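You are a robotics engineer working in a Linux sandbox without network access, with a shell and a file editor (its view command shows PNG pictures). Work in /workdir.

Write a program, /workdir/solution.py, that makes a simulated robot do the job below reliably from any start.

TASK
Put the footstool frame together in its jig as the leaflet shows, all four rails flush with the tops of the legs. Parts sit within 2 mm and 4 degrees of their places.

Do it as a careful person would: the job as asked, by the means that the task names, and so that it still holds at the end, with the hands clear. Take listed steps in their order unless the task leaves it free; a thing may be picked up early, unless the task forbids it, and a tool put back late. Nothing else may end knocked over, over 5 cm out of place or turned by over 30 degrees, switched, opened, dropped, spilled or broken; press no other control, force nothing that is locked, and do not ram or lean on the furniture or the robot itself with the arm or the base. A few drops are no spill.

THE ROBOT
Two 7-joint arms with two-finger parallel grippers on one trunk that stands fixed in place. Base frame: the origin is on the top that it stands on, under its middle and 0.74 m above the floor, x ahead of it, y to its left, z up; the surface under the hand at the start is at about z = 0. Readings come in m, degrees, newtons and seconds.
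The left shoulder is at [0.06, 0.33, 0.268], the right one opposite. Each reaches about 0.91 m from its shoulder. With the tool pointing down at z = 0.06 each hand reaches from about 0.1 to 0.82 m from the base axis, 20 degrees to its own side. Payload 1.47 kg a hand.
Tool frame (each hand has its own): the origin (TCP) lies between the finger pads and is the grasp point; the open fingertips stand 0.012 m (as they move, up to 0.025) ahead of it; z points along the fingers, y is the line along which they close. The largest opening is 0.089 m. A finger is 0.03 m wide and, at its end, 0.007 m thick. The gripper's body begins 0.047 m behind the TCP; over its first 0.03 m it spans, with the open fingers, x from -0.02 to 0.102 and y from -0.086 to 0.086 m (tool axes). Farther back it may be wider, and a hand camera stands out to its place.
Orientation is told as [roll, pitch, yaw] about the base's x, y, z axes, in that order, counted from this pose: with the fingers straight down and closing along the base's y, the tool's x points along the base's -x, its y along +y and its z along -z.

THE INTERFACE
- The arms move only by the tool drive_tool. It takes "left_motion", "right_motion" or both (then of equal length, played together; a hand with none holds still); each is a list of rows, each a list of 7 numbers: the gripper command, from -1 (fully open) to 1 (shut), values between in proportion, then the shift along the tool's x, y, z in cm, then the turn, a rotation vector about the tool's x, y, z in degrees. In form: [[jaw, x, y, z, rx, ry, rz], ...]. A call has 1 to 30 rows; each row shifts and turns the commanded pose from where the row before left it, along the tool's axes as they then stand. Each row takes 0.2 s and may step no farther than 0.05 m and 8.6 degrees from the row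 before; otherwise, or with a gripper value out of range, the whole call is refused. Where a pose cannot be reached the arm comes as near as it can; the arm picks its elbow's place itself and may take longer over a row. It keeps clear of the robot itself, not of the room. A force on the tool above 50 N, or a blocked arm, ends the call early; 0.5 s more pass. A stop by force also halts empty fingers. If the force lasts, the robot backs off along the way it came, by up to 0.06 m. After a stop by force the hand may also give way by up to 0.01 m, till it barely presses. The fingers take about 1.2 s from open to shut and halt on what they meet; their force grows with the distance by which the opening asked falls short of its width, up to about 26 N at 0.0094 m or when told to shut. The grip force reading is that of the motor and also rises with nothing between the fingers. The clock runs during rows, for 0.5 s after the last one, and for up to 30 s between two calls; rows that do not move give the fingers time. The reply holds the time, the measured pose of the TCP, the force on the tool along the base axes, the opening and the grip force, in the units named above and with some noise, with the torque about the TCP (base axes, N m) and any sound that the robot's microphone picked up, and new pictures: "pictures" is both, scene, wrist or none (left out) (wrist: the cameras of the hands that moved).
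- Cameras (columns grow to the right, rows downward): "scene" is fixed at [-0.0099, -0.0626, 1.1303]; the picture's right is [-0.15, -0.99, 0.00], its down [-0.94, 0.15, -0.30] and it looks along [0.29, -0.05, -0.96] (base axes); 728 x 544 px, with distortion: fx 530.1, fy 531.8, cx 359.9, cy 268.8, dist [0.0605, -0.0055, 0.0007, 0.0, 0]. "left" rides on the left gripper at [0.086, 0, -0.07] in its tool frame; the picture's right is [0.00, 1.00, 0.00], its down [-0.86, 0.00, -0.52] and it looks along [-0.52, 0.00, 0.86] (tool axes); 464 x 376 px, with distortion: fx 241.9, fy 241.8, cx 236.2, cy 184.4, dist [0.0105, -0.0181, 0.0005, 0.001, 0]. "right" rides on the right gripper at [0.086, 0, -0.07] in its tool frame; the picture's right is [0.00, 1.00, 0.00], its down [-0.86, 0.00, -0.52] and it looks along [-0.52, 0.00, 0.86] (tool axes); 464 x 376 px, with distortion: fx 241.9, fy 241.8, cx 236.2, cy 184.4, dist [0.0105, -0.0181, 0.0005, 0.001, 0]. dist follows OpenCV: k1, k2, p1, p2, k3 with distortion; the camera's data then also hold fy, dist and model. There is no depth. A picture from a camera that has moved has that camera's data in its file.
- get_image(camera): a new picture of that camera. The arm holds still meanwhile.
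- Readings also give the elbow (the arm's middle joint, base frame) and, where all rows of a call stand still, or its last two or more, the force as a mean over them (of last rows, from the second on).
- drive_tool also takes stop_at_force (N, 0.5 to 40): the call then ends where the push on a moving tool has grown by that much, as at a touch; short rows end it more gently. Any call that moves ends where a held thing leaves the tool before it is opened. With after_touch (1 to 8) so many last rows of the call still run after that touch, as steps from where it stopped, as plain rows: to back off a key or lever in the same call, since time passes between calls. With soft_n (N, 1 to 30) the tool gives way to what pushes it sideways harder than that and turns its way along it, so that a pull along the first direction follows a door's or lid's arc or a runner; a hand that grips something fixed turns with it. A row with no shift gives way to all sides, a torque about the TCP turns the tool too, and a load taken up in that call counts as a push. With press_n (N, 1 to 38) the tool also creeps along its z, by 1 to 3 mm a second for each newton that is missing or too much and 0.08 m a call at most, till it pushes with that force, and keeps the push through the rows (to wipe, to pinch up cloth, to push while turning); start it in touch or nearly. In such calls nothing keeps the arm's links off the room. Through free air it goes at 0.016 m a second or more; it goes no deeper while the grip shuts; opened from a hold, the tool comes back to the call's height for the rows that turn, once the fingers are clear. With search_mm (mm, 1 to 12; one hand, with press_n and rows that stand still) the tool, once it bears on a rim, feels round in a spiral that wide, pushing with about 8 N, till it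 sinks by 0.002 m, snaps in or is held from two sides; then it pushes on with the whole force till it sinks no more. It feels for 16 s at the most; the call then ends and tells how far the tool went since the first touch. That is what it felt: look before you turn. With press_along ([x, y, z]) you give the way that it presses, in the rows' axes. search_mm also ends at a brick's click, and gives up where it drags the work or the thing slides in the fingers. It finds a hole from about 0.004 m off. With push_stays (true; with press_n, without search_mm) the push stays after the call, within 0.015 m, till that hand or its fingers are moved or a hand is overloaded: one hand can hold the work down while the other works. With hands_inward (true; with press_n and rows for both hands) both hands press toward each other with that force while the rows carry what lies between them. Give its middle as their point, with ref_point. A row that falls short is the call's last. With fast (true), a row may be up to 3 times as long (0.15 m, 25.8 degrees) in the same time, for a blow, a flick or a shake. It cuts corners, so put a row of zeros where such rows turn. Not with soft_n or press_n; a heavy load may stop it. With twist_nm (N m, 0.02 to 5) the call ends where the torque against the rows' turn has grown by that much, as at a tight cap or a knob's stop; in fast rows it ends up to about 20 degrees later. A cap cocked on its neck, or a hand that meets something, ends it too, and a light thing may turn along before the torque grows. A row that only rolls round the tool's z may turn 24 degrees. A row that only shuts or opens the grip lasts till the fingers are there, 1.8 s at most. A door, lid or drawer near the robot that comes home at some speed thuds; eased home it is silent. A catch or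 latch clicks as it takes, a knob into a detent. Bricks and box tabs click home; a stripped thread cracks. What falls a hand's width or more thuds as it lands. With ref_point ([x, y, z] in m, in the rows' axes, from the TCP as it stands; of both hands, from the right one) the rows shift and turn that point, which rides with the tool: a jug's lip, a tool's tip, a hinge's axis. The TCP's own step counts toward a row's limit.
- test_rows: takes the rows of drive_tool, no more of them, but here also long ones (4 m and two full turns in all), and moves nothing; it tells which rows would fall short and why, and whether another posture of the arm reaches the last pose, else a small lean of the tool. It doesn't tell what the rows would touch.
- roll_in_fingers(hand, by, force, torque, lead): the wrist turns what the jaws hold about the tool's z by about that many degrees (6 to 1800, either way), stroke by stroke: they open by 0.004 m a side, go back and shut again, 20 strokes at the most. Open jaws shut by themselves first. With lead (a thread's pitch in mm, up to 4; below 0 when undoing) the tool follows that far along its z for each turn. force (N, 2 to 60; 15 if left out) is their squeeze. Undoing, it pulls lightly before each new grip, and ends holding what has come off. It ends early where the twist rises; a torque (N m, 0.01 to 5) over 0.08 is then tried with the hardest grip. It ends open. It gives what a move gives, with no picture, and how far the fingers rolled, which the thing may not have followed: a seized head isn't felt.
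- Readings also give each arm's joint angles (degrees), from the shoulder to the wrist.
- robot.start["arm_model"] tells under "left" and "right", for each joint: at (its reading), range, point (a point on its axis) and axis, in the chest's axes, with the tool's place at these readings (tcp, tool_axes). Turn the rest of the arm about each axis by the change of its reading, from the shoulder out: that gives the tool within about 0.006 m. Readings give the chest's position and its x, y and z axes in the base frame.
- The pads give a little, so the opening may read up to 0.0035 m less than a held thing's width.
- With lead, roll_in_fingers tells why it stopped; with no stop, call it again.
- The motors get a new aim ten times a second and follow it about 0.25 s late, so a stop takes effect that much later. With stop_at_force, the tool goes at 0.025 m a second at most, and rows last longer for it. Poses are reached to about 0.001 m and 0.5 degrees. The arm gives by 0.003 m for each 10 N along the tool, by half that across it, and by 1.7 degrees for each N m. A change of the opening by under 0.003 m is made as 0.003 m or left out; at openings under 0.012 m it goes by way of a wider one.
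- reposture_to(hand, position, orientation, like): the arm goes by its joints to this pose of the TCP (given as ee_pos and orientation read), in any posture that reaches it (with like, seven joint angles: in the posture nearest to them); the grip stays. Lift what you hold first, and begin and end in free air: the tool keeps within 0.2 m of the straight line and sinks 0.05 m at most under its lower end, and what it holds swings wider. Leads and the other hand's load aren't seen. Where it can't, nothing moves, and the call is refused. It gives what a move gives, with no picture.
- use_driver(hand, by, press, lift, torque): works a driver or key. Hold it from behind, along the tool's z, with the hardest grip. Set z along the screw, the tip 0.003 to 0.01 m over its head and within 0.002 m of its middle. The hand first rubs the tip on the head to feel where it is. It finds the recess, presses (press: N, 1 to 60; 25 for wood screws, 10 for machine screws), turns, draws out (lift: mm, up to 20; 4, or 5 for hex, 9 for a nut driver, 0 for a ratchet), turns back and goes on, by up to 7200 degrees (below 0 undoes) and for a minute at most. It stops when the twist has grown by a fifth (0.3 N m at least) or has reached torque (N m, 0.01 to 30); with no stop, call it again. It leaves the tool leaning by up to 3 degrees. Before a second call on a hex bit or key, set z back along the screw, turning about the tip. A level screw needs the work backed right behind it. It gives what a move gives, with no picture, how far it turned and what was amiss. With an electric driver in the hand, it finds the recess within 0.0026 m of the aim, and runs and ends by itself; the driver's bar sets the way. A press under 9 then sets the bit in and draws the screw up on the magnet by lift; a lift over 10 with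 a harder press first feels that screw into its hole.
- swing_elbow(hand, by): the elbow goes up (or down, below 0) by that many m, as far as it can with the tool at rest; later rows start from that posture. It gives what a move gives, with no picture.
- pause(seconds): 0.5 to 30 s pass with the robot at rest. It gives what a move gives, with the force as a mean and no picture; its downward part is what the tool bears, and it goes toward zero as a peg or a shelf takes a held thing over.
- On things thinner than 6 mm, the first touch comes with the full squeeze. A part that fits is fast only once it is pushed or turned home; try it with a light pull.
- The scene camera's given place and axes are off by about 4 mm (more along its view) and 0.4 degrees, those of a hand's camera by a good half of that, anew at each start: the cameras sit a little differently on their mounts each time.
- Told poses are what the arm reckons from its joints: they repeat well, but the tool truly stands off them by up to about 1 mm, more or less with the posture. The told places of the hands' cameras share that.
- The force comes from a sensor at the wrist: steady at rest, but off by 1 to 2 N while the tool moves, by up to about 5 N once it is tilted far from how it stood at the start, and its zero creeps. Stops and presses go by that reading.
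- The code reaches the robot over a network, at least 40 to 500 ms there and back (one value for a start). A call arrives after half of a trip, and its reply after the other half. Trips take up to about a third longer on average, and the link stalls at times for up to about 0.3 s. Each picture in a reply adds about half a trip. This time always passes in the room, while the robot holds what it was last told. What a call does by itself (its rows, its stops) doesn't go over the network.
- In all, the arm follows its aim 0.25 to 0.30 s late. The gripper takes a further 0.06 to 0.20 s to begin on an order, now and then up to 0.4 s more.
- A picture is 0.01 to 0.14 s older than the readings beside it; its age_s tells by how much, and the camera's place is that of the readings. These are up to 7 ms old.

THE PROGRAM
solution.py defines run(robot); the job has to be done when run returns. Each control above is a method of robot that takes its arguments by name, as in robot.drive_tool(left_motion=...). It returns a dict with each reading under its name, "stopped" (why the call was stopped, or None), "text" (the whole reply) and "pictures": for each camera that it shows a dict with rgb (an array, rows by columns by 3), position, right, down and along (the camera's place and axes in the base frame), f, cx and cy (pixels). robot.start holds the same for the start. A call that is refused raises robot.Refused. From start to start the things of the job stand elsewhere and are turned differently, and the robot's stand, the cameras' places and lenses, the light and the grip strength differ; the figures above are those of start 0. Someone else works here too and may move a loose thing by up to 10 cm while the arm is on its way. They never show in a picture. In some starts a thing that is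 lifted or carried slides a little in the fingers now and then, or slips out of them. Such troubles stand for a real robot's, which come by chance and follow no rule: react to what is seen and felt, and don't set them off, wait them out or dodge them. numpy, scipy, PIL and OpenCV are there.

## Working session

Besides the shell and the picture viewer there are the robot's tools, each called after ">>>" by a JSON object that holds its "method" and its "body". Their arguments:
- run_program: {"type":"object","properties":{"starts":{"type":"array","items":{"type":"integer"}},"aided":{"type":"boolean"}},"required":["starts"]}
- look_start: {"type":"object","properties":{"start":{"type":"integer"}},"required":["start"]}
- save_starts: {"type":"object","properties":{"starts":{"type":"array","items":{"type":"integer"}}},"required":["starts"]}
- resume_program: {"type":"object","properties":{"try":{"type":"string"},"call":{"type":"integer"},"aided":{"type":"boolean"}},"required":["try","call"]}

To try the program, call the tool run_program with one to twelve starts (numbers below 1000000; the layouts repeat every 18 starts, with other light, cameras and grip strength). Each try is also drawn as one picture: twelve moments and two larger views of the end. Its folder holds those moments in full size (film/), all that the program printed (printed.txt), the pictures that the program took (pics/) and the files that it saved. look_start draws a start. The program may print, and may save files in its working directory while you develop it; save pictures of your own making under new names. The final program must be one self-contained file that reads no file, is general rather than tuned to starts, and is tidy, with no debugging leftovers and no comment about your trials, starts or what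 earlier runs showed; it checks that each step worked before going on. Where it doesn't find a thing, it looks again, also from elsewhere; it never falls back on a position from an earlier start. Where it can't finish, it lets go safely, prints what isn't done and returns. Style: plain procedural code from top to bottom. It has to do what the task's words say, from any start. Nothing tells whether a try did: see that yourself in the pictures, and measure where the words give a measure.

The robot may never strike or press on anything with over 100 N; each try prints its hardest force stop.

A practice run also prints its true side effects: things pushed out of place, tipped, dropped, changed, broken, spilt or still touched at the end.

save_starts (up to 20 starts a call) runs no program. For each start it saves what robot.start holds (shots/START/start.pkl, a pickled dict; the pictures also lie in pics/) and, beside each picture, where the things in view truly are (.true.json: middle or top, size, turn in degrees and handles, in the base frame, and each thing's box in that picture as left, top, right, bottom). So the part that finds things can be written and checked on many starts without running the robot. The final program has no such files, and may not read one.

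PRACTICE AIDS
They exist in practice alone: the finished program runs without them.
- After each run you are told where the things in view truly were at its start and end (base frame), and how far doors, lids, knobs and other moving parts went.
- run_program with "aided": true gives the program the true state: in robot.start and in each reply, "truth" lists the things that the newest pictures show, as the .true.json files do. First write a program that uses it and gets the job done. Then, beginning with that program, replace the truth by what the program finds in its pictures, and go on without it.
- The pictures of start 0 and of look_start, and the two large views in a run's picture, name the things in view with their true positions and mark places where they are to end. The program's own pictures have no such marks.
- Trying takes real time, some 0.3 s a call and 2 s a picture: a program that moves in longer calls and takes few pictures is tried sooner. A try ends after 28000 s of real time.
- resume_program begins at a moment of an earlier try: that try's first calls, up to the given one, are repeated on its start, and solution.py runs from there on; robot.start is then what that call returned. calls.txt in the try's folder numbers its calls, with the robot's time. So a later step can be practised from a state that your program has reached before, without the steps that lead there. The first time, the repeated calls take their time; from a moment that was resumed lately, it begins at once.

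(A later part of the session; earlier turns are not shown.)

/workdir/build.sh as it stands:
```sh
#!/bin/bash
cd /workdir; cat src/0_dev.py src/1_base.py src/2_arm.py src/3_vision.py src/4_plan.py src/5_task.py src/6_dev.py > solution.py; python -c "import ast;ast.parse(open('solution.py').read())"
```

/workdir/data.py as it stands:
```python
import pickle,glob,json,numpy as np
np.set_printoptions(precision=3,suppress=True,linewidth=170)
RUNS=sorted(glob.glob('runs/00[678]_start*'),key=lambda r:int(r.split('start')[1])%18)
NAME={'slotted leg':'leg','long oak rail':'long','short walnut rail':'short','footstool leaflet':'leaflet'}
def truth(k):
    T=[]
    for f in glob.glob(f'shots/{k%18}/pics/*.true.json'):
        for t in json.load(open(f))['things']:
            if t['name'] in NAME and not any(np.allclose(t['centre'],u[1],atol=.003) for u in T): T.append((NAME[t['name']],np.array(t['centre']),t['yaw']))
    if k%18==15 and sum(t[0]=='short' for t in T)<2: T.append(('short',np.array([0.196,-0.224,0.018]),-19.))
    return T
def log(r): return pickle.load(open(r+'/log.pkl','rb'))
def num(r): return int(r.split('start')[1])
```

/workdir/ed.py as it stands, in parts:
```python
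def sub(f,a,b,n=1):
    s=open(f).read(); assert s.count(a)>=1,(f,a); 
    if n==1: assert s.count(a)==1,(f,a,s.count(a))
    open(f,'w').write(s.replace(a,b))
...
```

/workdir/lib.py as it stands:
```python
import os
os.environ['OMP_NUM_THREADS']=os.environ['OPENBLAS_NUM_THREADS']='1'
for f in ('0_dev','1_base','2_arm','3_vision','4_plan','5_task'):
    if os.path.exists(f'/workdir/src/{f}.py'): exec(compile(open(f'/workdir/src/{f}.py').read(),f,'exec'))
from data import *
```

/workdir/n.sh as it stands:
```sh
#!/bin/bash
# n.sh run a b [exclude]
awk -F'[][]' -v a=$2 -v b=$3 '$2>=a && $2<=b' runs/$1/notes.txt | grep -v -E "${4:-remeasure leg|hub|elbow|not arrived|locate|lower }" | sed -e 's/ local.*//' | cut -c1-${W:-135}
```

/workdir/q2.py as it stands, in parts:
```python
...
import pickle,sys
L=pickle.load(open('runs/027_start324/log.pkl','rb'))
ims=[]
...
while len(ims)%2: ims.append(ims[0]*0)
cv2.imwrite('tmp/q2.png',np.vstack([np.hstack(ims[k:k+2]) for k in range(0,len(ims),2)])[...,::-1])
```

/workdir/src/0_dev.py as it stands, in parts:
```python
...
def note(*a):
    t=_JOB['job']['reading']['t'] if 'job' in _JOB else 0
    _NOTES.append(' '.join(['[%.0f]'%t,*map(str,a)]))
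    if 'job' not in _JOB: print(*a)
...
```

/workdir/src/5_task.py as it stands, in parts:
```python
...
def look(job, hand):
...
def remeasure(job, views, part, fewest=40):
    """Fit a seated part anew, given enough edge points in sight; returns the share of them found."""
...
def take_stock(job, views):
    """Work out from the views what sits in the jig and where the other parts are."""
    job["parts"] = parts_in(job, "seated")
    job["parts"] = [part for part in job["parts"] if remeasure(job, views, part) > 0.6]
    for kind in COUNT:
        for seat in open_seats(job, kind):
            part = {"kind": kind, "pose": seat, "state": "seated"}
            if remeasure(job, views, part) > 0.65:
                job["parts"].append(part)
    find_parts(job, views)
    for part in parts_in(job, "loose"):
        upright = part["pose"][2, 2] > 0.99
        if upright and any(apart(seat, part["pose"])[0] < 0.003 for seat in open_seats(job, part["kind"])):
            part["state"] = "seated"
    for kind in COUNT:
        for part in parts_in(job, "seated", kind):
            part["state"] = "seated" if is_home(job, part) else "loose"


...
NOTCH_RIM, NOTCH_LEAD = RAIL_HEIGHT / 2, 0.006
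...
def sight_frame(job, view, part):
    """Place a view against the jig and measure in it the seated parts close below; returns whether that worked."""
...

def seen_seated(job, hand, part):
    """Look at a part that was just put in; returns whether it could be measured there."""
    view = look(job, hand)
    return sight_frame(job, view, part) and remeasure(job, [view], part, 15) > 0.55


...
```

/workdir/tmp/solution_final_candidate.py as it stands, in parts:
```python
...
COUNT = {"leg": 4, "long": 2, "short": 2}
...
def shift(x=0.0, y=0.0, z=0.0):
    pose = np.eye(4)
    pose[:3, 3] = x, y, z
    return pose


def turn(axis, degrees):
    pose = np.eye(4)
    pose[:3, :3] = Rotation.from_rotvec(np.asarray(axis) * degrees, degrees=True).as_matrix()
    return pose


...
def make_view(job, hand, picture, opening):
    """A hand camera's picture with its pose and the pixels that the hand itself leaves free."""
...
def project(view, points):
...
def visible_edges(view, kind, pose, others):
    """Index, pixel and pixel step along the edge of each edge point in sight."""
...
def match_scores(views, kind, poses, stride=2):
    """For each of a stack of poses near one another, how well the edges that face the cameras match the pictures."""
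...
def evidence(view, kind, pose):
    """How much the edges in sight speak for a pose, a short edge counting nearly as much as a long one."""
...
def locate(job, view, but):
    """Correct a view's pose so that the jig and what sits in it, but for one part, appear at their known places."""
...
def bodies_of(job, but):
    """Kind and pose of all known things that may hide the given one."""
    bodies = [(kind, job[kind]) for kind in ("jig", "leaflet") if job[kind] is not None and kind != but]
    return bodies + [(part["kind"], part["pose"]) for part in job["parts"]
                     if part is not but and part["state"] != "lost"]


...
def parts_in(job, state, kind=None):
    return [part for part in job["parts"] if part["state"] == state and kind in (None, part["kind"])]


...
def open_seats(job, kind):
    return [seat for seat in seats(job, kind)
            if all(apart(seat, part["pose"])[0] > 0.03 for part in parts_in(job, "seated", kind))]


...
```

```bash
cd /workdir; ./n.sh 027_start326 330 620 "hub|elbow|not arrived|locate|remeasure|there" | head -90; ./n.sh 027_start330 115 330 "hub|elbow|locate|remeasure leg" | head -60
```

```text
[335] lower 9.0 -> 3.4 [-0.7  0.8 -0.2] [0.07, -0.09, 0.01]
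[335] TAP leg 0.013999999999999999 1 3.4 [ 1.1  -0.09]
[337] grip (-0.2 -0.0 0.4 | 0.00 0.62 0.00) 0.78
[337] line up (-0.3 0.6 16.8 | -0.21 0.19 0.06) target (75.0 105.0 87.0 | 0.00 0.00 -0.00)
[343] lower 9.1 -> 5.2 [ 0.   0.9 -0.7] [0.17, -0.09, 0.04]
[343] TAP leg 0.013999999999999999 2 5.2 [ 0.6  -0.19]
[345] grip (-0.2 -0.0 0.3 | 0.02 0.17 0.01) 0.81
[345] line up (0.3 -0.7 16.0 | -0.22 0.22 -0.01) target (75.0 105.0 87.0 | 0.00 0.00 -0.00)
[351] lower 9.5 -> 2.8 [-0.2  0.1 -1.5] [0.03, 0.0, 0.01]
[351] TAP leg 0.013999999999999999 3 2.8 [-0.2  -0.05]
[354] grip (-0.1 0.0 0.1 | 0.01 0.16 -0.00) 0.9
[354] line up (0.1 0.8 16.9 | 0.17 -0.10 0.00) target (75.0 105.0 87.0 | 0.00 0.00 -0.00)
[360] lower 8.5 -> 2.8 [ 0.3  0.1 -1.7] [0.01, -0.08, 0.02]
[360] TAP leg 0.013999999999999999 4 2.8 [-0.4  -0.03]
[362] grip (-0.2 -0.0 0.2 | 0.02 0.05 -0.00) 0.86
[362] line up (-0.8 0.2 18.1 | 0.04 0.03 0.14) target (75.0 105.0 87.0 | 0.00 0.00 -0.00)
[368] lower 8.9 -> 4.3 [-0.4  0.2 -1.1] [-0.02, -0.05, 0.01]
[368] TAP leg 0.013999999999999999 5 4.3 [ 0.2 -0. ]
[370] grip (-0.0 0.0 0.2 | -0.02 0.46 0.00) 0.82
[370] line up (0.3 -0.2 16.3 | 0.06 0.04 0.12) target (75.0 105.0 87.0 | 0.00 0.00 -0.00)
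[377] lower 9.4 -> 4.0 [-0.2  0.3 -0.9] [0.02, -0.01, 0.01]
[377] TAP leg 0.013999999999999999 6 4.0 [ 0.4  -0.04]
[379] grip (-0.0 -0.0 0.1 | 0.03 0.03 -0.00) 0.88
[379] line up (-0.1 0.7 16.2 | 0.03 -0.04 -0.37) target (75.0 105.0 87.0 | 0.00 0.00 -0.00)
[385] lower 9.3 -> 4.5 [-0.2  1.2  0.2] [0.06, 0.02, 0.02]
[385] TAP leg 0.013999999999999999 7 4.5 [ 1.5  -0.08]
[387] grip (-0.0 0.0 0.1 | 0.03 0.12 -0.01) 0.88
[387] line up (-0.3 -1.1 16.4 | -0.02 -0.10 0.11) target (75.0 105.0 87.0 | 0.00 0.00 -0.00)
[394] lower 9.1 -> 2.6 [-0.2  0.6 -1.5] [0.1, 0.01, 0.01]
[394] TAP leg 0.013999999999999999 8 2.6 [-0.2  -0.12]
[396] grip (-0.2 -0.0 0.1 | 0.02 -0.01 -0.00) 0.87
[396] line up (0.7 0.9 17.0 | -0.38 0.18 0.10) target (75.0 105.0 87.0 | 0.00 0.00 -0.00)
[402] lower 8.6 -> 2.7 [0.2 1.6 3.8] [0.19, 0.0, -0.01]
[402] TAP leg 0.013999999999999999 9 2.7 [ 5.1  -0.21]
[405] grip (0.1 0.0 0.1 | 0.01 0.26 0.00) 0.74
[405] line up (-1.2 -0.3 16.6 | 0.10 -0.08 0.12) target (75.0 105.0 87.0 | 0.00 0.00 -0.00)
[411] lower 9.5 -> 4.7 [-0.3  0.7  0.1] [0.04, 0.07, 0.03]
[411] TAP leg 0.013999999999999999 10 4.7 [ 1.4  -0.06]
[413] grip (0.1 -0.0 -0.0 | 0.00 0.03 0.01) 0.87
[413] line up (0.4 -0.5 16.0 | 0.12 -0.06 -0.40) target (75.0 105.0 87.0 | 0.00 0.00 -0.00)
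[420] lower 8.8 -> 0.4 [ 0.  -0.1 -1.7] [0.02, 0.01, 0.01]
[420] TAP leg 0.013999999999999999 11 0.4 [-0.4  -0.04]
[421] grip (-0.1 -0.0 0.0 | 0.00 0.03 0.01) 0.86
[421] line up (0.3 0.8 8.6 | 0.11 -0.06 0.09) target (75.0 105.0 87.0 | 0.00 0.00 -0.00)
[425] lower 2.1 -> 0.7 [ 0.5  2.4 -0.3] [0.26, -0.04, 0.04]
[427] lower 7.2 -> 3.6 [-0.2  1.2  0. ] [0.14, -0.04, 0.03]
[435] home? leg 0.5 [0.06 0.   0.  ]
[435] proud leg -0.1
[435] MOVE left leg (90.8 79.3 74.2 | 0.05 -0.00 49.10) (0.0 0.0 50.0 | 180.00 0.00 -0.00) 8.1 0.06 []
[447] recheck leg (-3.0 3.3 -0.4 | -0.07 0.02 -0.17) 0.8 132
[453] recheck leg (-0.7 0.2 -1.1 | -0.11 -0.04 0.30) 0.82 150
[456] gripped 0.0399 28.0 (-0.9 -1.8 50.6 | 179.58 0.16 -0.46) [-0.1  0.2 -0.1]
[466] grip (-0.2 -0.0 0.3 | -0.04 0.06 0.05) 0.89
[469] grip (-0.2 -0.0 0.2 | -0.02 0.06 0.04) 0.87
[469] line up (-1.4 -0.9 45.9 | 0.14 -0.07 0.12) target (-75.0 105.0 87.0 | 0.00 0.00 -90.00)
[474] grip (-0.2 -0.0 0.2 | -0.01 0.06 0.05) 0.89
[474] line up (-0.1 -0.1 20.0 | 0.05 0.04 0.05) target (-75.0 105.0 87.0 | 0.00 0.00 -90.00)
[480] lower 8.9 -> 3.3 [ 0.   0.7 -0.6] [0.09, 0.06, 0.02]
[480] TAP leg 0.013999999999999999 0 3.3 [ 0.8  -0.16]
[482] grip (-0.0 0.0 0.4 | -0.03 0.64 0.03) 0.78
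[482] line up (-0.3 0.3 17.1 | 0.08 0.13 0.03) target (-75.0 105.0 87.0 | 0.00 0.00 -90.00)
[489] lower 9.1 -> 3.8 [ 0.   0.7 -0.1] [0.08, 0.0, 0.01]
[489] TAP leg 0.013999999999999999 1 3.8 [ 1.3  -0.15]
[491] grip (0.1 0.0 -0.0 | 0.03 -0.24 0.02) 0.85
[491] line up (0.4 -0.2 16.7 | -0.25 -0.15 -0.00) target (-75.0 105.0 87.0 | 0.00 0.00 -90.00)
[496] lower 9.0 -> 4.3 [ 0.3  0.6 -0.4] [0.01, -0.02, 0.03]
[496] TAP leg 0.013999999999999999 2 4.3 [ 1.   -0.08]
[499] grip (0.1 -0.0 -0.1 | 0.02 -0.14 0.02) 0.87
[499] line up (0.0 -0.8 16.9 | -0.24 -0.10 -0.02) target (-75.0 105.0 87.0 | 0.00 0.00 -90.00)
[505] lower 9.0 -> 3.8 [-0.4  0.7 -0.5] [0.04, 0.01, 0.02]
[505] TAP leg 0.013999999999999999 3 3.8 [ 0.9  -0.11]
[507] grip (0.1 0.0 0.2 | -0.02 0.63 0.02) 0.82
[507] line up (0.2 0.1 17.1 | 0.12 0.26 -0.08) target (-75.0 105.0 87.0 | 0.00 0.00 -90.00)
[513] lower 8.4 -> 1.4 [ 0.2  0.1 -1.9] [-0.01, 0.03, 0.01]
[513] TAP leg 0.013999999999999999 4 1.4 [-0.5  -0.06]
[516] grip (-0.1 -0.0 0.2 | 0.02 0.21 0.02) 0.84
[516] line up (-0.4 -0.5 18.7 | -0.13 -0.14 -0.02) target (-75.0 105.0 87.0 | 0.00 0.00 -90.00)
[521] lower 8.5 -> 3.4 [ 0.   0.8 -0.8] [0.11, -0.06, 0.03]
[521] TAP leg 0.013999999999999999 5 3.4 [ 0.6  -0.18]
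[523] grip (-0.1 0.0 -0.0 | 0.02 -0.15 0.01) 0.82
[523] line up (0.2 -0.2 18.1 | -0.09 -0.11 -0.03) target (-75.0 105.0 87.0 | 0.00 0.00 -90.00)
[529] lower 8.5 -> 2.3 [ 0.2  0.7 -1.3] [0.09, 0.09, 0.02]
[529] TAP leg 0.013999999999999999 6 2.3 [ 0.1  -0.16]
[532] grip (0.1 0.0 -0.1 | 0.02 -0.08 0.01) 0.87
[532] line up (0.1 1.1 18.5 | 0.26 -0.24 -0.05) target (-75.0 105.0 87.0 | 0.00 0.00 -90.00)
[538] lower 9.0 -> 3.2 [ 0.   1.5 -0.6] [0.04, -0.04, 0.02]
[538] TAP leg 0.013999999999999999 7 3.2 [ 0.8  -0.11]
[541] grip (0.0 -0.0 -0.0 | 0.02 -0.06 0.01) 0.87
[541] line up (-0.2 -0.6 17.1 | -0.09 0.08 -0.03) target (-75.0 105.0 87.0 | 0.00 0.00 -90.00)
[546] lower 8.8 -> 4.1 [ 0.3  1.4 -0.5] [0.05, 0.01, 0.03]
[115] jig (330.0 50.6 0.1 | -0.01 0.01 -0.06) 0.98 (1.1 3.0 2.7 | 0.23 -0.09 0.18) (-1.5 1.4 -1.3 | 0.16 -0.01 0.06)
[115] leaflet (517.4 -21.8 5.5 | -0.00 29.99 -3.32) 0.96 574
[115] remeasure long (75.5 1.2 144.1 | 0.00 -0.00 89.95) 0.13 1424
[115] remeasure long (-73.7 -2.6 143.3 | 0.01 -0.01 90.28) 0.14 1590
[115] remeasure short (0.1 -104.2 142.4 | -0.02 0.01 0.03) 0.17 1227
[115] remeasure short (0.0 103.8 142.7 | -0.02 -0.01 -0.01) 0.11 1032
[115] found long (349.2 -179.9 18.7 | -0.00 -0.02 -172.32) 0.9
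[115] found long (335.3 -435.4 17.7 | -0.01 -0.00 173.60) 0.88
[115] found short (227.4 -249.1 18.8 | 0.01 0.01 176.61) 0.85
[115] found leg (84.6 150.2 75.5 | 0.02 -0.00 39.40) 0.84
[115] found leg (361.7 348.4 75.7 | 0.00 0.00 3.64) 0.84
[115] found short (303.5 -326.6 18.6 | -0.00 0.01 -172.76) 0.83
[115] found leg (301.2 223.3 75.7 | 0.01 0.02 81.46) 0.82
[115] found leg (499.3 400.7 76.0 | -0.00 -0.03 43.80) 0.82
[115] MOVE right leg (301.2 223.3 75.7 | 0.01 0.02 81.46) (0.0 0.0 50.0 | 180.00 0.00 -0.00) 3.7 0.06 []
[159] recheck leg (0.0 -1.2 -0.0 | -0.00 0.00 0.30) 1.0 14
[159] recheck leg (-1.4 -0.8 -0.3 | 0.04 -0.03 0.33) 0.79 130
[168] recheck leg (-1.0 -0.2 -0.7 | 0.06 -0.09 -0.47) 0.86 154
[172] gripped 0.04 27.2 (-1.2 0.5 50.3 | -179.83 0.02 0.29) [-0.1  0.5  0.3]
[181] grip (-4.5 0.1 35.6 | -0.00 0.56 -0.01) 0.46
[188] grip (-0.8 -0.1 0.7 | 0.01 0.62 -0.01) 0.49
[192] grip (-1.0 -0.2 0.7 | 0.01 0.60 -0.01) 0.46
[192] FAILED
[198] grip (-0.6 -0.1 0.3 | 0.01 0.49 -0.01) 0.46
[210] grip (-0.3 -0.0 -0.1 | 0.01 0.30 -0.00) 0.43
[219] grip (-1.1 -0.1 0.6 | 0.01 0.52 -0.02) 0.47
[225] lower 12.0 -> -0.1 [ 0.   0.7 -1.3] [-0.11, 0.01, 0.0]
[228] not arrived right [0.0029 0.1577] stopped in row 10 (right hand): the force on the tool changed by as much as was asked; the comm
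[228] lower 7.0 -> 2.8 [0.2 0.7 0.5] [-0.04, 0.01, 0.01]
[236] recheck leg (0.9 -1.9 -0.0 | -0.00 -0.01 -0.61) 0.29 132
[242] reposture right [  2.7 -39.3 -18.3 116.3 -11.8 101.6  15.7]
```

```bash
cd /workdir; cat > q3.py <<'E'
from lib import *
import pickle,sys,io,contextlib
for r in sorted(glob.glob('runs/02[67]_start*')):
    L=pickle.load(open(r+'/log.pkl','rb'))
    for i,e in enumerate(L):
        if e['tag']!='seen_seated' or e['opening']<0.08: continue
        job=e['job']
        v=make_view(job,e['hand'],e['picture'],e['opening'])
        c=[p for p in parts_in(job,'seated','short')]
        if not c: continue
        part=min(c,key=lambda p:np.linalg.norm((p['pose']-v['tool'])[:2,3]))
        with contextlib.redirect_stdout(io.StringIO()):
            ok=locate(job,v,part)
        hs=np.arange(0,0.0201,0.002)
        P=[(a,b) for a in hs for b in hs]
        poses=np.array([part['pose']@shift(z=(a+b)/2)@turn(Y,np.degrees((a-b)/0.15)) for a,b in P])
        m=match_scores([v],'short',poses,1)
        ev=np.array([evidence(v,'short',p) for p in poses])
        k,k2=m.argmax(),ev.argmax()
        print(r[5:],i,round(e['reading']['t']),ok,'match',np.round(np.array(P[k])*1000),round(m[k],1),round(m[0],1),'ev',np.round(np.array(P[k2])*1000),round(ev[k2],1),round(ev[0],1),flush=True)
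E
python q3.py
```

```text
026_start312 104 905 True match [0. 0.] 20.3 20.3 ev [0. 0.] 6.0 6.0
026_start312 139 1205 True match [0. 0.] 20.7 20.7 ev [0. 0.] 5.9 5.9
026_start313 75 718 True match [0. 0.] 19.9 19.9 ev [0. 0.] 5.7 5.7
026_start313 85 806 True match [0. 0.] 20.0 20.0 ev [0. 0.] 6.0 6.0
026_start314 75 622 True match [4. 0.] 15.8 15.5 ev [0. 0.] 3.7 3.7
026_start314 91 741 True match [0. 2.] 20.3 20.1 ev [0. 2.] 6.2 6.0
026_start315 73 570 True match [0. 2.] 21.2 21.1 ev [0. 2.] 6.4 6.2
026_start315 83 639 True match [8. 4.] 17.9 17.9 ev [0. 0.] 4.3 4.3
026_start316 191 1706 True match [0. 0.] 23.0 23.0 ev [0. 0.] 7.6 7.6
026_start316 201 1794 True match [2. 0.] 22.7 22.4 ev [2. 0.] 6.8 6.6
026_start317 100 778 True match [0. 0.] 22.5 22.5 ev [0. 0.] 7.0 7.0
026_start317 115 908 True match [2. 0.] 19.2 19.0 ev [0. 0.] 5.4 5.4
026_start318 78 571 True match [0. 0.] 22.0 22.0 ev [0. 0.] 7.4 7.4
026_start318 88 638 True match [0. 0.] 19.6 19.6 ev [4. 2.] 5.9 5.9
026_start319 96 891 True match [6. 8.] 21.7 21.3 ev [6. 8.] 6.9 6.8
026_start319 110 1007 True match [4. 0.] 17.2 16.5 ev [4. 0.] 4.2 4.0
026_start320 98 781 True match [0. 0.] 19.2 19.2 ev [0. 0.] 5.2 5.2
026_start320 108 851 True match [4. 6.] 20.3 20.3 ev [0. 0.] 5.9 5.9
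026_start321 77 572 True match [0. 0.] 22.2 22.2 ev [0. 0.] 6.7 6.7
026_start321 87 639 True match [0. 0.] 21.2 21.2 ev [0. 0.] 6.9 6.9
026_start322 77 608 True match [8. 8.] 21.6 21.5 ev [0. 0.] 6.8 6.8
026_start322 87 685 True match [0. 0.] 22.3 22.3 ev [0. 0.] 6.9 6.9
026_start323 76 729 True match [0. 0.] 21.0 21.0 ev [0. 0.] 6.3 6.3
026_start323 91 877 True match [8. 6.] 20.5 20.4 ev [0. 0.] 6.4 6.4
027_start324 89 748 True match [18.  0.] 17.6 13.7 ev [ 0. 18.] 4.5 1.5
027_start324 103 854 True match [18.  4.] 22.2 17.9 ev [18.  4.] 7.6 4.0
027_start324 104 880 True match [18.  0.] 22.0 19.2 ev [18.  0.] 7.2 4.8
027_start324 268 2349 True match [0. 0.] 19.0 19.0 ev [0. 0.] 4.7 4.7
027_start324 278 2428 True match [0. 0.] 18.2 18.2 ev [0. 0.] 4.2 4.2
027_start325 81 602 True match [0. 0.] 23.1 23.1 ev [0. 0.] 8.0 8.0
027_start325 91 669 True match [0. 0.] 20.4 20.4 ev [0. 0.] 6.1 6.1
027_start326 95 776 True match [0. 0.] 21.6 21.6 ev [0. 0.] 6.5 6.5
027_start326 105 849 True match [0. 0.] 22.2 22.2 ev [0. 0.] 6.9 6.9
027_start327 83 633 True match [0. 0.] 23.2 23.2 ev [0. 0.] 7.7 7.7
027_start327 94 704 True match [0. 0.] 19.5 19.5 ev [0. 0.] 5.1 5.1
027_start328 76 593 True match [0. 0.] 20.0 20.0 ev [0. 0.] 5.9 5.9
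027_start328 91 697 True match [0. 0.] 19.8 19.8 ev [0. 0.] 6.1 6.1
027_start329 84 861 True match [0. 0.] 19.5 19.5 ev [0. 0.] 5.6 5.6
027_start329 94 947 True match [0. 0.] 22.6 22.6 ev [0. 0.] 7.2 7.2
027_start330 106 1061 True match [0. 0.] 21.8 21.8 ev [0. 0.] 7.0 7.0
027_start330 116 1159 True match [0. 0.] 20.4 20.4 ev [0. 0.] 6.0 6.0
027_start331 74 595 True match [0. 0.] 22.2 22.2 ev [0. 0.] 7.2 7.2
027_start331 84 669 True match [0. 0.] 21.0 21.0 ev [0. 0.] 6.5 6.5
027_start332 73 609 True match [0. 0.] 21.4 21.4 ev [0. 0.] 6.2 6.2
027_start332 88 722 True match [0. 0.] 19.6 19.6 ev [0. 0.] 5.0 5.0
027_start333 74 581 True match [0. 2.] 21.6 21.5 ev [0. 0.] 7.0 7.0
027_start333 84 648 True match [0. 0.] 22.1 22.1 ev [0. 0.] 6.6 6.6
027_start334 73 564 True match [0. 0.] 24.0 24.0 ev [0. 0.] 8.2 8.2
027_start334 83 638 True match [0. 0.] 22.7 22.7 ev [0. 0.] 7.1 7.1
027_start335 71 586 True match [0. 0.] 22.3 22.3 ev [0. 0.] 7.4 7.4
027_start335 82 668 True match [0. 0.] 22.3 22.3 ev [0. 0.] 7.2 7.2
```

```bash
cd /workdir; ./n.sh 027_start324 1500 2060 "hub|elbow|not arrived|lower |reposture" | head -150
```

```text
[1512] remeasure leg (74.8 104.2 87.5 | -0.18 0.67 -0.36) 0.73 1160
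[1512] remeasure leg (-75.8 104.4 87.6 | 0.05 0.46 0.41) 0.68 1366
[1512] remeasure leg (74.6 -105.1 88.0 | 0.04 0.01 -0.15) 0.76 1134
[1512] remeasure leg (-75.4 -105.3 87.6 | 0.04 -0.06 0.10) 0.65 1047
[1512] remeasure long (75.0 -0.9 145.0 | -0.03 0.05 89.98) 0.84 1048
[1512] remeasure long (-75.4 4.9 144.8 | 0.02 0.00 90.02) 0.76 1254
[1512] remeasure short (0.3 -105.0 144.6 | -0.00 0.01 0.12) 0.21 662
[1512] remeasure short (0.4 103.9 142.8 | 0.01 0.01 -0.02) 0.18 739
[1512] found short (431.2 352.1 18.5 | 0.00 -0.01 0.36) 0.81
[1512] found short (431.2 -397.1 18.3 | 0.01 0.00 -0.06) 0.79
[1512] home? leg 0.9 [-0.24  0.   -0.  ]
[1512] proud leg 0.8
[1512] home? leg 1.2 [-0.84  0.   -0.  ]
[1512] proud leg 0.8
[1512] home? leg 1.1 [-0.37  0.   -0.  ]
[1512] proud leg 1.0
[1616] remeasure leg (74.6 104.0 87.7 | -0.27 0.47 -0.41) 0.7 2244
[1616] remeasure leg (-75.9 104.3 87.5 | 0.09 0.33 0.67) 0.66 2491
[1616] remeasure leg (74.5 -105.1 88.0 | 0.04 0.02 -0.10) 0.7 1993
[1616] remeasure leg (-75.5 -105.1 87.8 | 0.07 -0.11 0.14) 0.62 1951
[1616] remeasure long (74.8 -1.1 145.1 | -0.06 0.05 89.98) 0.78 1974
[1616] remeasure long (-75.4 4.8 145.1 | 0.07 0.06 90.00) 0.71 2281
[1616] remeasure short (0.3 -105.1 144.4 | 0.01 -0.01 0.00) 0.2 1203
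[1616] remeasure short (-0.1 104.8 143.6 | 0.00 -0.01 -0.16) 0.17 1295
[1616] found short (431.0 351.8 18.7 | -0.00 0.02 -179.61) 0.85
[1616] found short (431.3 -397.2 18.1 | 0.01 0.00 -0.04) 0.78
[1616] home? leg 1.3 [-0.35  0.   -0.  ]
[1616] proud leg 1.0
[1616] home? leg 1.3 [-0.92  0.   -0.  ]
[1616] proud leg 0.6
[1616] home? leg 1.2 [-0.54  0.   -0.  ]
[1616] proud leg 1.1
[1616] MOVE right long (405.0 -51.0 145.2 | -0.08 0.03 89.89) (0.0 0.0 12.9 | 180.00 0.00 -0.00) 2.4 0.032 ['spot']
[1656] recheck long (1.2 0.0 -0.2 | 0.02 -0.01 0.47) 0.53 135
[1656] recheck long (-0.2 -0.1 -0.0 | 0.00 -0.01 -0.04) 0.79 86
[1662] recheck long (-0.0 0.1 -0.1 | -0.00 -0.01 0.12) 0.86 60
[1665] gripped 0.012 23.4 (-0.8 1.1 13.6 | -179.94 -0.29 -0.07) [-1.1  0.2 -0.3]
[1678] grip (-0.0 -0.2 -0.0 | -0.00 -0.49 -0.05) 0.8
[1692] recheck long (0.1 0.8 0.3 | -0.00 0.03 -0.21) 1.0 104
[1782] remeasure leg (74.7 104.2 87.7 | -0.31 0.42 -0.26) 0.85 1158
[1782] remeasure leg (-75.9 104.5 87.7 | 0.05 0.27 0.36) 0.68 1356
[1782] remeasure leg (74.4 -105.2 88.2 | 0.05 -0.01 -0.37) 0.86 1128
[1782] remeasure leg (-75.5 -105.4 87.2 | 0.03 -0.08 0.03) 0.64 1051
[1782] remeasure long (75.3 -2.3 144.0 | -0.01 -0.02 89.91) 0.26 1043
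[1782] remeasure long (-75.5 4.9 144.5 | 0.04 -0.03 90.02) 0.75 1251
[1782] remeasure short (0.4 -104.8 144.6 | -0.01 0.00 0.20) 0.22 724
[1782] remeasure short (0.2 104.2 143.6 | 0.00 -0.01 -0.19) 0.21 799
[1782] found long (481.1 -298.1 19.2 | 0.01 0.03 179.78) 0.8
[1782] found short (431.4 -397.0 18.1 | 0.01 -0.00 -0.00) 0.76
[1782] found short (431.3 352.0 18.6 | 0.00 -0.02 0.40) 0.84
[1782] home? leg 1.1 [-0.3  0.  -0. ]
[1782] proud leg 1.0
[1782] home? leg 1.2 [-0.89  0.   -0.  ]
[1782] proud leg 0.8
[1782] home? leg 1.4 [-0.58  0.   -0.  ]
[1782] proud leg 1.2
[1891] remeasure leg (74.7 104.1 87.8 | -0.28 0.36 -0.25) 0.84 2251
[1891] remeasure leg (-75.8 104.3 87.5 | 0.05 0.19 0.62) 0.66 2502
[1891] remeasure leg (74.4 -105.1 88.2 | 0.04 -0.01 -0.30) 0.81 1978
[1891] remeasure leg (-75.5 -105.3 87.6 | 0.01 -0.11 -0.03) 0.62 1957
[1891] remeasure long (75.0 -2.5 143.9 | -0.00 -0.01 89.90) 0.24 1985
[1891] remeasure long (-75.6 4.9 144.7 | 0.08 0.02 90.01) 0.7 2274
[1891] remeasure short (0.3 -105.3 144.6 | -0.00 -0.03 -0.05) 0.21 1301
[1891] remeasure short (-0.0 104.5 143.9 | 0.01 -0.01 -0.12) 0.2 1417
[1891] found short (431.0 351.7 18.8 | -0.00 0.02 -179.62) 0.86
[1891] found long (481.1 -298.2 18.8 | -0.02 -0.01 -0.19) 0.8
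[1891] found short (431.4 -397.2 18.1 | 0.01 -0.00 0.01) 0.76
[1891] home? leg 1.3 [-0.3  0.  -0. ]
[1891] proud leg 1.0
[1891] home? leg 1.2 [-0.83  0.   -0.  ]
[1891] proud leg 0.6
[1891] home? leg 1.3 [-0.61  0.   -0.  ]
[1891] proud leg 1.2
[1891] MOVE left long (254.6 -44.7 144.8 | 0.06 -0.00 89.92) (0.0 0.0 12.9 | 180.00 0.00 180.00) 2.2 0.032 ['spot']
[1931] recheck long (0.2 1.1 0.0 | -0.00 -0.00 -0.17) 0.87 89
[1937] recheck long (0.0 -0.2 0.0 | 0.00 0.00 0.03) 0.94 62
[1940] gripped 0.012 23.5 (-0.1 1.1 12.5 | -179.85 -0.15 -179.89) [ 0.4 -0.6  0.2]
[1954] grip (0.0 -0.2 1.0 | -0.00 -0.82 -0.07) 0.8
[1968] recheck long (-1.0 0.5 -0.0 | -0.00 -0.00 -0.03) 0.84 104
[2058] remeasure leg (74.9 104.2 87.6 | -0.29 0.29 -0.37) 0.87 1160
[2058] remeasure leg (-75.7 104.5 87.4 | 0.06 0.16 0.27) 0.81 1340
[2058] remeasure leg (74.6 -105.2 88.0 | 0.07 0.00 -0.16) 0.85 1134
[2058] remeasure leg (-75.4 -105.4 87.4 | 0.04 -0.07 0.16) 0.81 1039
[2058] remeasure long (75.0 -2.5 145.2 | -0.01 -0.01 89.92) 0.28 1063
[2058] remeasure long (-74.9 3.0 143.6 | -0.00 0.01 89.66) 0.22 1103
[2058] remeasure short (0.3 -104.5 144.1 | -0.01 -0.01 -0.02) 0.15 647
[2058] remeasure short (0.0 104.3 143.6 | 0.02 0.01 -0.25) 0.21 825
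[2058] found long (382.6 501.3 19.2 | 0.00 -0.02 0.06) 0.88
[2058] found short (431.1 352.1 18.7 | 0.00 -0.01 0.34) 0.83
[2058] found long (481.3 -298.3 18.9 | -0.02 -0.03 -0.20) 0.82
[2058] found short (431.5 -397.1 17.8 | 0.01 -0.01 -0.11) 0.78
[2058] home? leg 1.0 [-0.06  0.   -0.  ]
[2058] proud leg 0.8
[2058] home? leg 1.0 [-0.73  0.   -0.  ]
[2058] proud leg 0.5
[2058] home? leg 1.1 [-0.38  0.   -0.  ]
[2058] proud leg 1.1
[2058] home? leg 0.7 [-0.44  0.   -0.  ]
[2058] proud leg 0.4
[2058] MOVE right long (481.3 -298.3 18.9 | -0.02 -0.03 -0.20) (40.0 -0.0 12.9 | 180.00 0.00 -0.00) 4.6 0.032 []
```

```bash
cd /workdir; cat > q4.py <<'E'
from lib import *
import pickle,sys,io,contextlib
L=pickle.load(open('runs/027_start324/log.pkl','rb'))
ims=[]
for i,end in [(57,1),(59,1),(63,1),(67,-1),(69,-1),(89,-1),(89,1),(93,1),(93,-1)]:
    e=L[i]; job=e['job']
    v=make_view(job,e['hand'],e['picture'],e['opening'])
    near=min(parts_in(job,'seated','long'),key=lambda p:p['pose'][0,3])
    with contextlib.redirect_stdout(io.StringIO()): locate(job,v,near)
    c=project(v,np.array([[0.255,-0.05+0.112*end,0.15]]))[0]
    S=6;R=50
    M=np.array([[S,0,-S*(c[0]-R)],[0,S,-S*(c[1]-R)]],float)
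    im=cv2.warpAffine(e['picture']['rgb'],M,(2*R*S,2*R*S),flags=cv2.INTER_CUBIC)
    idx,px,_=visible_edges(v,'long',near['pose'],bodies_of(job,near))
    for p in px: cv2.circle(im,(int(S*(p.real-c[0]+R)),int(S*(p.imag-c[1]+R))),2,(0,255,0),-1)
    cv2.putText(im,f"{i} t={e['reading']['t']:.0f} end {end}",(10,30),0,1,(255,255,0),2)
    ims.append(im)
cv2.imwrite('tmp/q2.png',np.vstack([np.hstack(ims[k:k+3]) for k in range(0,len(ims),3)])[...,::-1])
E
python q4.py
```

```text
(no output)
```

View /workdir/tmp/q2.png

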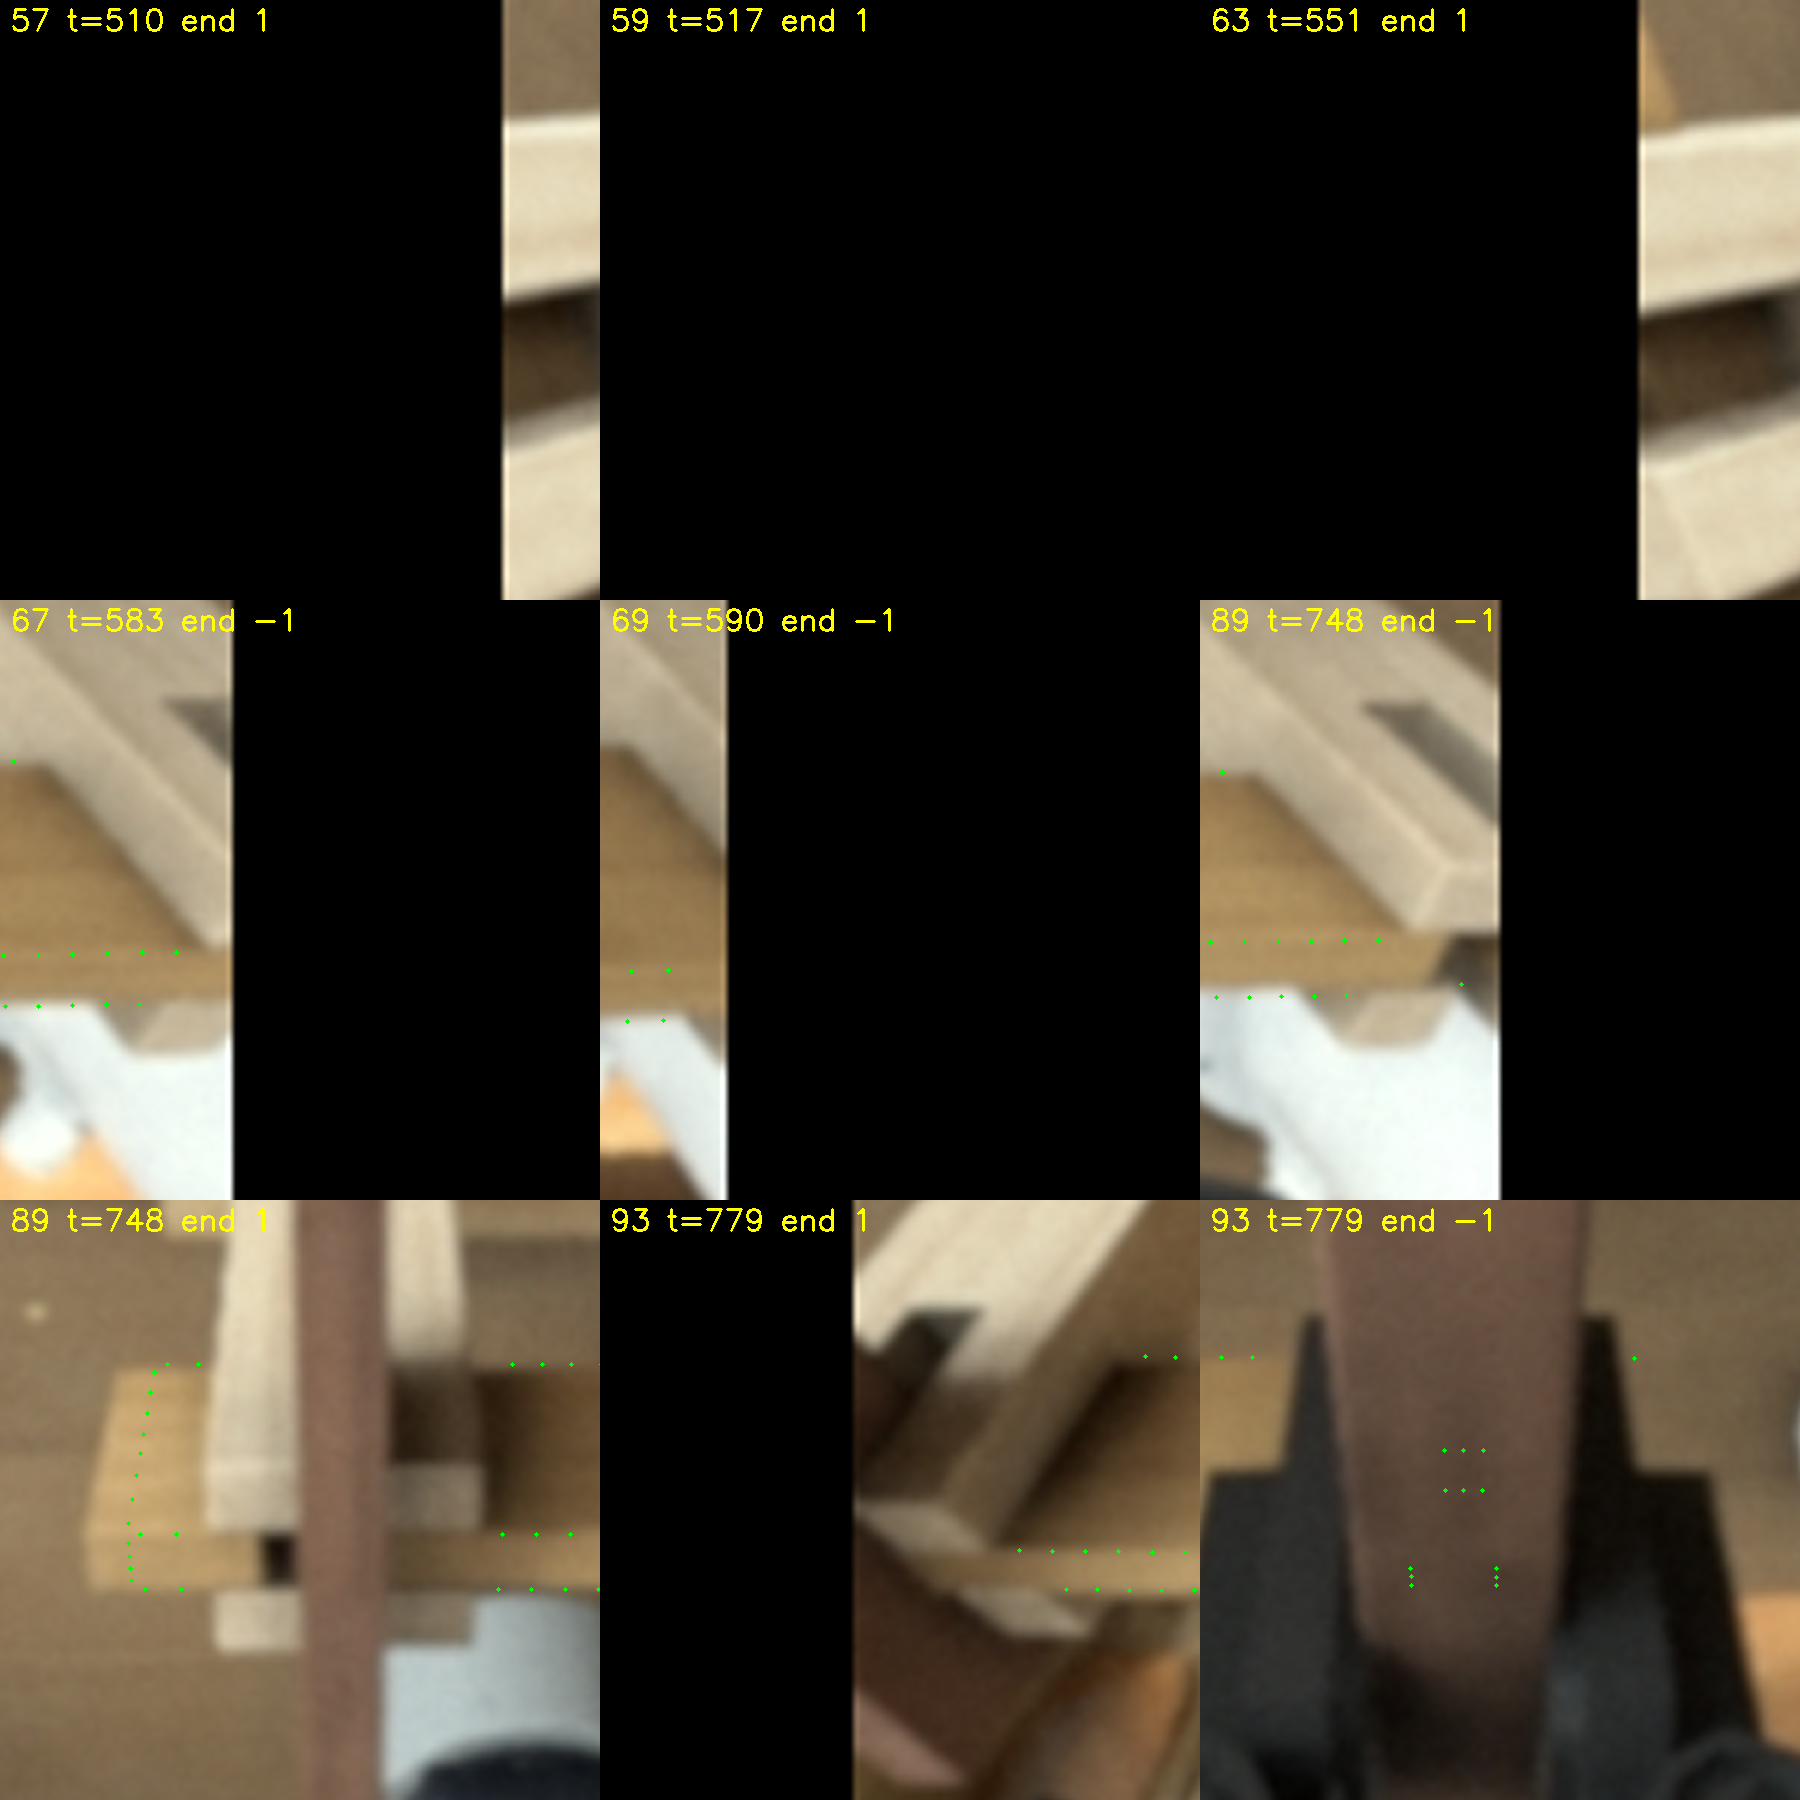

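```bash
cd /workdir; cat > q3.py <<'E'
from lib import *
import pickle,sys,io,contextlib
out=[]
for r in sorted(glob.glob('runs/02[267]_start*')):
    try: L=pickle.load(open(r+'/log.pkl','rb'))
    except Exception: continue
    for i,e in enumerate(L):
        if e['tag']!='seen_seated' or e['opening']<0.08: continue
        job=e['job']
        v=make_view(job,e['hand'],e['picture'],e['opening'])
        c=[p for p in parts_in(job,'seated','short')]
        if not c: continue
        part=min(c,key=lambda p:np.linalg.norm((p['pose']-v['tool'])[:2,3]))
        with contextlib.redirect_stdout(io.StringIO()):
            ok=sight_frame(job,v,part); remeasure(job,[v],part,15)
        ev=[evidence(v,'short',part['pose']@shift(z=z)@turn(Y,a)) for z,a in ((0,0),(.009,6.9),(.009,-6.9),(.012,4.6),(.012,-4.6),(.018,0))]
        out.append((round(max(ev[1:])-ev[0],1),r[5:],i,np.round(ev,1)))
for o in sorted(out,key=lambda o:-o[0])[:14]: print(*o)
print(len(out))
L=pickle.load(open('runs/027_start324/log.pkl','rb'))
es=[e for e in L if e['tag']=='tour' and 1400<e['reading']['t']<1513]
job=es[-1]['job']; views=[make_view(job,e['hand'],e['picture'],e['opening']) for e in es]
print(len(views))
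take_stock(job,views)
for s in open_seats(job,'leg'): print('retry',remeasure(job,views,{"kind":'leg',"pose":s,"state":"seated"}))
E
python q3.py; cat ed.py
```

```text
3.1 027_start324 89 [1.5 4.  4.6 3.  4.3 1.5]
3.0 027_start324 103 [4.1 7.1 3.  6.8 2.9 3.7]
1.4 027_start324 104 [5.3 6.8 3.1 5.4 2.8 3.4]
-1.4 026_start319 110 [ 4.2  2.1  1.8  2.8  1.4 -0.2]
-1.8 027_start324 278 [4.6 2.8 2.8 1.5 2.1 0.7]
-2.2 026_start315 83 [ 4.8  1.9  2.6  0.6  2.  -0.4]
-2.7 027_start324 268 [4.9 2.2 1.9 1.7 1.5 0.7]
-2.8 026_start318 88 [6.5 3.8 2.6 3.6 2.4 0.8]
-2.8 027_start325 91 [7.1 4.1 2.8 4.3 2.7 1. ]
-2.8 027_start330 106 [7.3 4.2 3.6 4.5 3.5 2.2]
-2.9 026_start314 75 [6.  3.  2.3 2.9 2.  2.7]
-2.9 027_start328 76 [5.7 2.2 2.6 1.9 2.8 2.8]
-2.9 027_start333 74 [6.9 2.9 3.5 3.  4.  1.8]
-3.0 027_start327 94 [6.  2.4 3.  2.2 1.2 1.4]
51
12
remeasure leg (74.8 104.2 87.5 | -0.18 0.67 -0.36) 0.73 1160
remeasure leg (-75.8 104.4 87.6 | 0.05 0.46 0.41) 0.68 1366
remeasure leg (74.6 -105.1 88.0 | 0.04 0.01 -0.15) 0.76 1134
remeasure leg (-75.4 -105.3 87.6 | 0.04 -0.06 0.10) 0.65 1047
remeasure long (75.0 -0.9 145.0 | -0.03 0.05 89.98) 0.84 1048
remeasure long (-75.4 4.9 144.8 | 0.02 0.00 90.02) 0.76 1254
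remeasure short (0.3 -105.0 144.6 | -0.00 0.01 0.12) 0.21 662
remeasure short (0.4 103.9 142.8 | 0.01 0.01 -0.02) 0.18 739
found short (431.2 352.1 18.5 | 0.00 -0.01 0.36) 0.81
found short (431.2 -397.1 18.3 | 0.01 0.00 -0.06) 0.79
home? leg 0.9 [-0.24  0.   -0.  ]
proud leg 0.8
home? leg 1.2 [-0.84  0.   -0.  ]
proud leg 0.8
home? leg 1.1 [-0.37  0.   -0.  ]
proud leg 1.0
remeasure leg (-75.4 -105.2 87.6 | 0.03 -0.07 0.20) 0.84 678
retry 0.8350985195854296
def sub(f,a,b,n=1):
    s=open(f).read(); assert s.count(a)>=1,(f,a); 
    if n==1: assert s.count(a)==1,(f,a,s.count(a))
    open(f,'w').write(s.replace(a,b))
def between(f,a,b,new):
    s=open(f).read(); i=s.index(a); j=s.index(b,i) if b else len(s)
    open(f,'w').write(s[:i]+new+s[j:])
B,A,V,P,T=['src/%s.py'%n for n in('1_base','2_arm','3_vision','4_plan','5_task')]
```

```bash
cd /workdir; cp -r src src_bak_027; cat > tmp/e1.py <<'E'
import sys; sys.path.insert(0,'/workdir')
from ed import *
sub(T,'''    """Work out from the views what sits in the jig and where the other parts are."""
    job["parts"] = parts_in(job, "seated")
    job["parts"] = [part for part in job["parts"] if remeasure(job, views, part) > 0.6]
    for kind in COUNT:
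''','''    """Work out from the views what sits in the jig and where the other parts are. The legs get a second chance
    once the rails that hide them are known."""
    job["parts"] = parts_in(job, "seated")
    job["parts"] = [part for part in job["parts"] if remeasure(job, views, part) > 0.6]
    for kind in (*COUNT, "leg"):
''')
sub(T,'''def seen_seated(job, hand, part):
    """Look at a part that was just put in; returns whether it could be measured there."""
    view = look(job, hand)
    return sight_frame(job, view, part) and remeasure(job, [view], part, 15) > 0.55
''','''def rides_up(view, part):
    """Whether a short rail shows better with one end up on a long rail than down in both notches."""
    tilted = [part["pose"] @ shift(z=NOTCH_RIM / 2) @ turn(Y, slope) for slope in (-7, 7)]
    note('rides up?', [round(evidence(view, "short", pose), 1) for pose in [part["pose"]] + tilted])  # dev
    return max(evidence(view, "short", pose) for pose in tilted) > evidence(view, "short", part["pose"])


def seen_seated(job, hand, part):
    """Look at a part that was just put in; returns whether it could be measured there."""
    view = look(job, hand)
    measured = sight_frame(job, view, part) and remeasure(job, [view], part, 15) > 0.55
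    return measured and not (part["kind"] == "short" and rides_up(view, part))
''')
E
python tmp/e1.py; cat mkres2.py; cat final.sh; awk '$2>730 && $2<756' runs/027_start324/calls.txt
```

```text
# usage: mkres2.py start : dev build that runs from scratch at a resumed moment
import sys,pickle,subprocess
st=pickle.load(open(f'shots/{sys.argv[1]}/start.pkl','rb'))
import numpy as np
def plain(o):
    if isinstance(o,dict): return {k:plain(v) for k,v in o.items()}
    return np.asarray(o).tolist()
subprocess.run('./build.sh')
open('solution.py','a').write('\n_am=arm_model\ndef arm_model(start,hand): return _am(%r,hand)\n'%{k:plain(st[k]) for k in('arm_model','chest position')})
#!/bin/bash
cd /workdir; cat src/1_base.py src/2_arm.py src/3_vision.py src/4_plan.py src/5_task.py | grep -v '# dev$' > solution.py; python check.py solution.py
454 731.5 s drive_tool
455 732.6 s pause
456 732.9 s get_image
457 736.4 s drive_tool
458 737.8 s drive_tool
459 739.4 s drive_tool
460 740.6 s drive_tool
461 742.0 s drive_tool
462 743.1 s drive_tool
463 744.8 s drive_tool
464 746.5 s drive_tool
465 747.7 s pause
466 747.9 s get_image
467 751.1 s drive_tool
468 751.5 s test_rows
469 755.4 s drive_tool
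470 755.6 s test_rows
```

>>> {"method": "save_starts", "body": {"starts": [324]}}

```text
shots/324: start.pkl, pics/000_scene.true.json, pics/000_right.true.json, pics/000_left.true.json
```

```bash
cd /workdir; python mkres2.py 324; tail -3 solution.py | cut -c1-150
```

```text
_am=arm_model
def arm_model(start,hand): return _am({'arm_model': {'left': {'at': [40.09, -8.72, -12.26, 121.46, -2.06, 66.97, -151.4], 'range': [[-175.0, 175.0], [
```

>>> {"method": "resume_program", "body": {"try": "027_start324", "call": 466}}

```text
start 324: the program ran to its end; ended at 926 s after 133 calls; force stops 0; side effects: none; picture: runs/029_start324/film.png
truly, at the start (base frame, m): slotted leg middle [0.321, 0.193, 0.075], turned 25.0 degrees; slotted leg middle [0.153, 0.176, 0.075], turned -66.0 degrees; slotted leg middle [0.362, 0.371, 0.075], turned 124.0 degrees; slotted leg middle [0.237, 0.368, 0.075], turned -40.0 degrees; long oak rail middle [0.287, -0.263, 0.018], turned -2.0 degrees; short walnut rail middle [0.395, -0.315, 0.018], turned 171.0 degrees; long oak rail middle [0.36, -0.545, 0.018], turned 179.0 degrees; short walnut rail middle [0.249, -0.406, 0.018], turned -167.0 degrees; footstool leaflet middle [0.62, -0.015, 0.133], turned -86.0 degrees
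truly, at the end (base frame, m): slotted leg middle [0.405, -0.155, 0.087], turned 0.0 degrees; slotted leg middle [0.255, -0.155, 0.087], turned -90.0 degrees; slotted leg middle [0.405, 0.055, 0.087], turned 90.0 degrees; slotted leg middle [0.255, 0.056, 0.087], turned -180.0 degrees; long oak rail middle [0.256, -0.043, 0.144], turned 90.0 degrees; short walnut rail middle [0.331, 0.056, 0.156], turned 180.0 degrees; long oak rail middle [0.405, -0.05, 0.145], turned -90.0 degrees; short walnut rail middle [0.249, -0.406, 0.018], turned -167.0 degrees
Not done: the jig was not found.
{'MOVE': 0, 'FAILED': 0, 'DROPPED': 0, 'PRESS': 0, 'TAP': 0, 'CAP': 0} 1135
```

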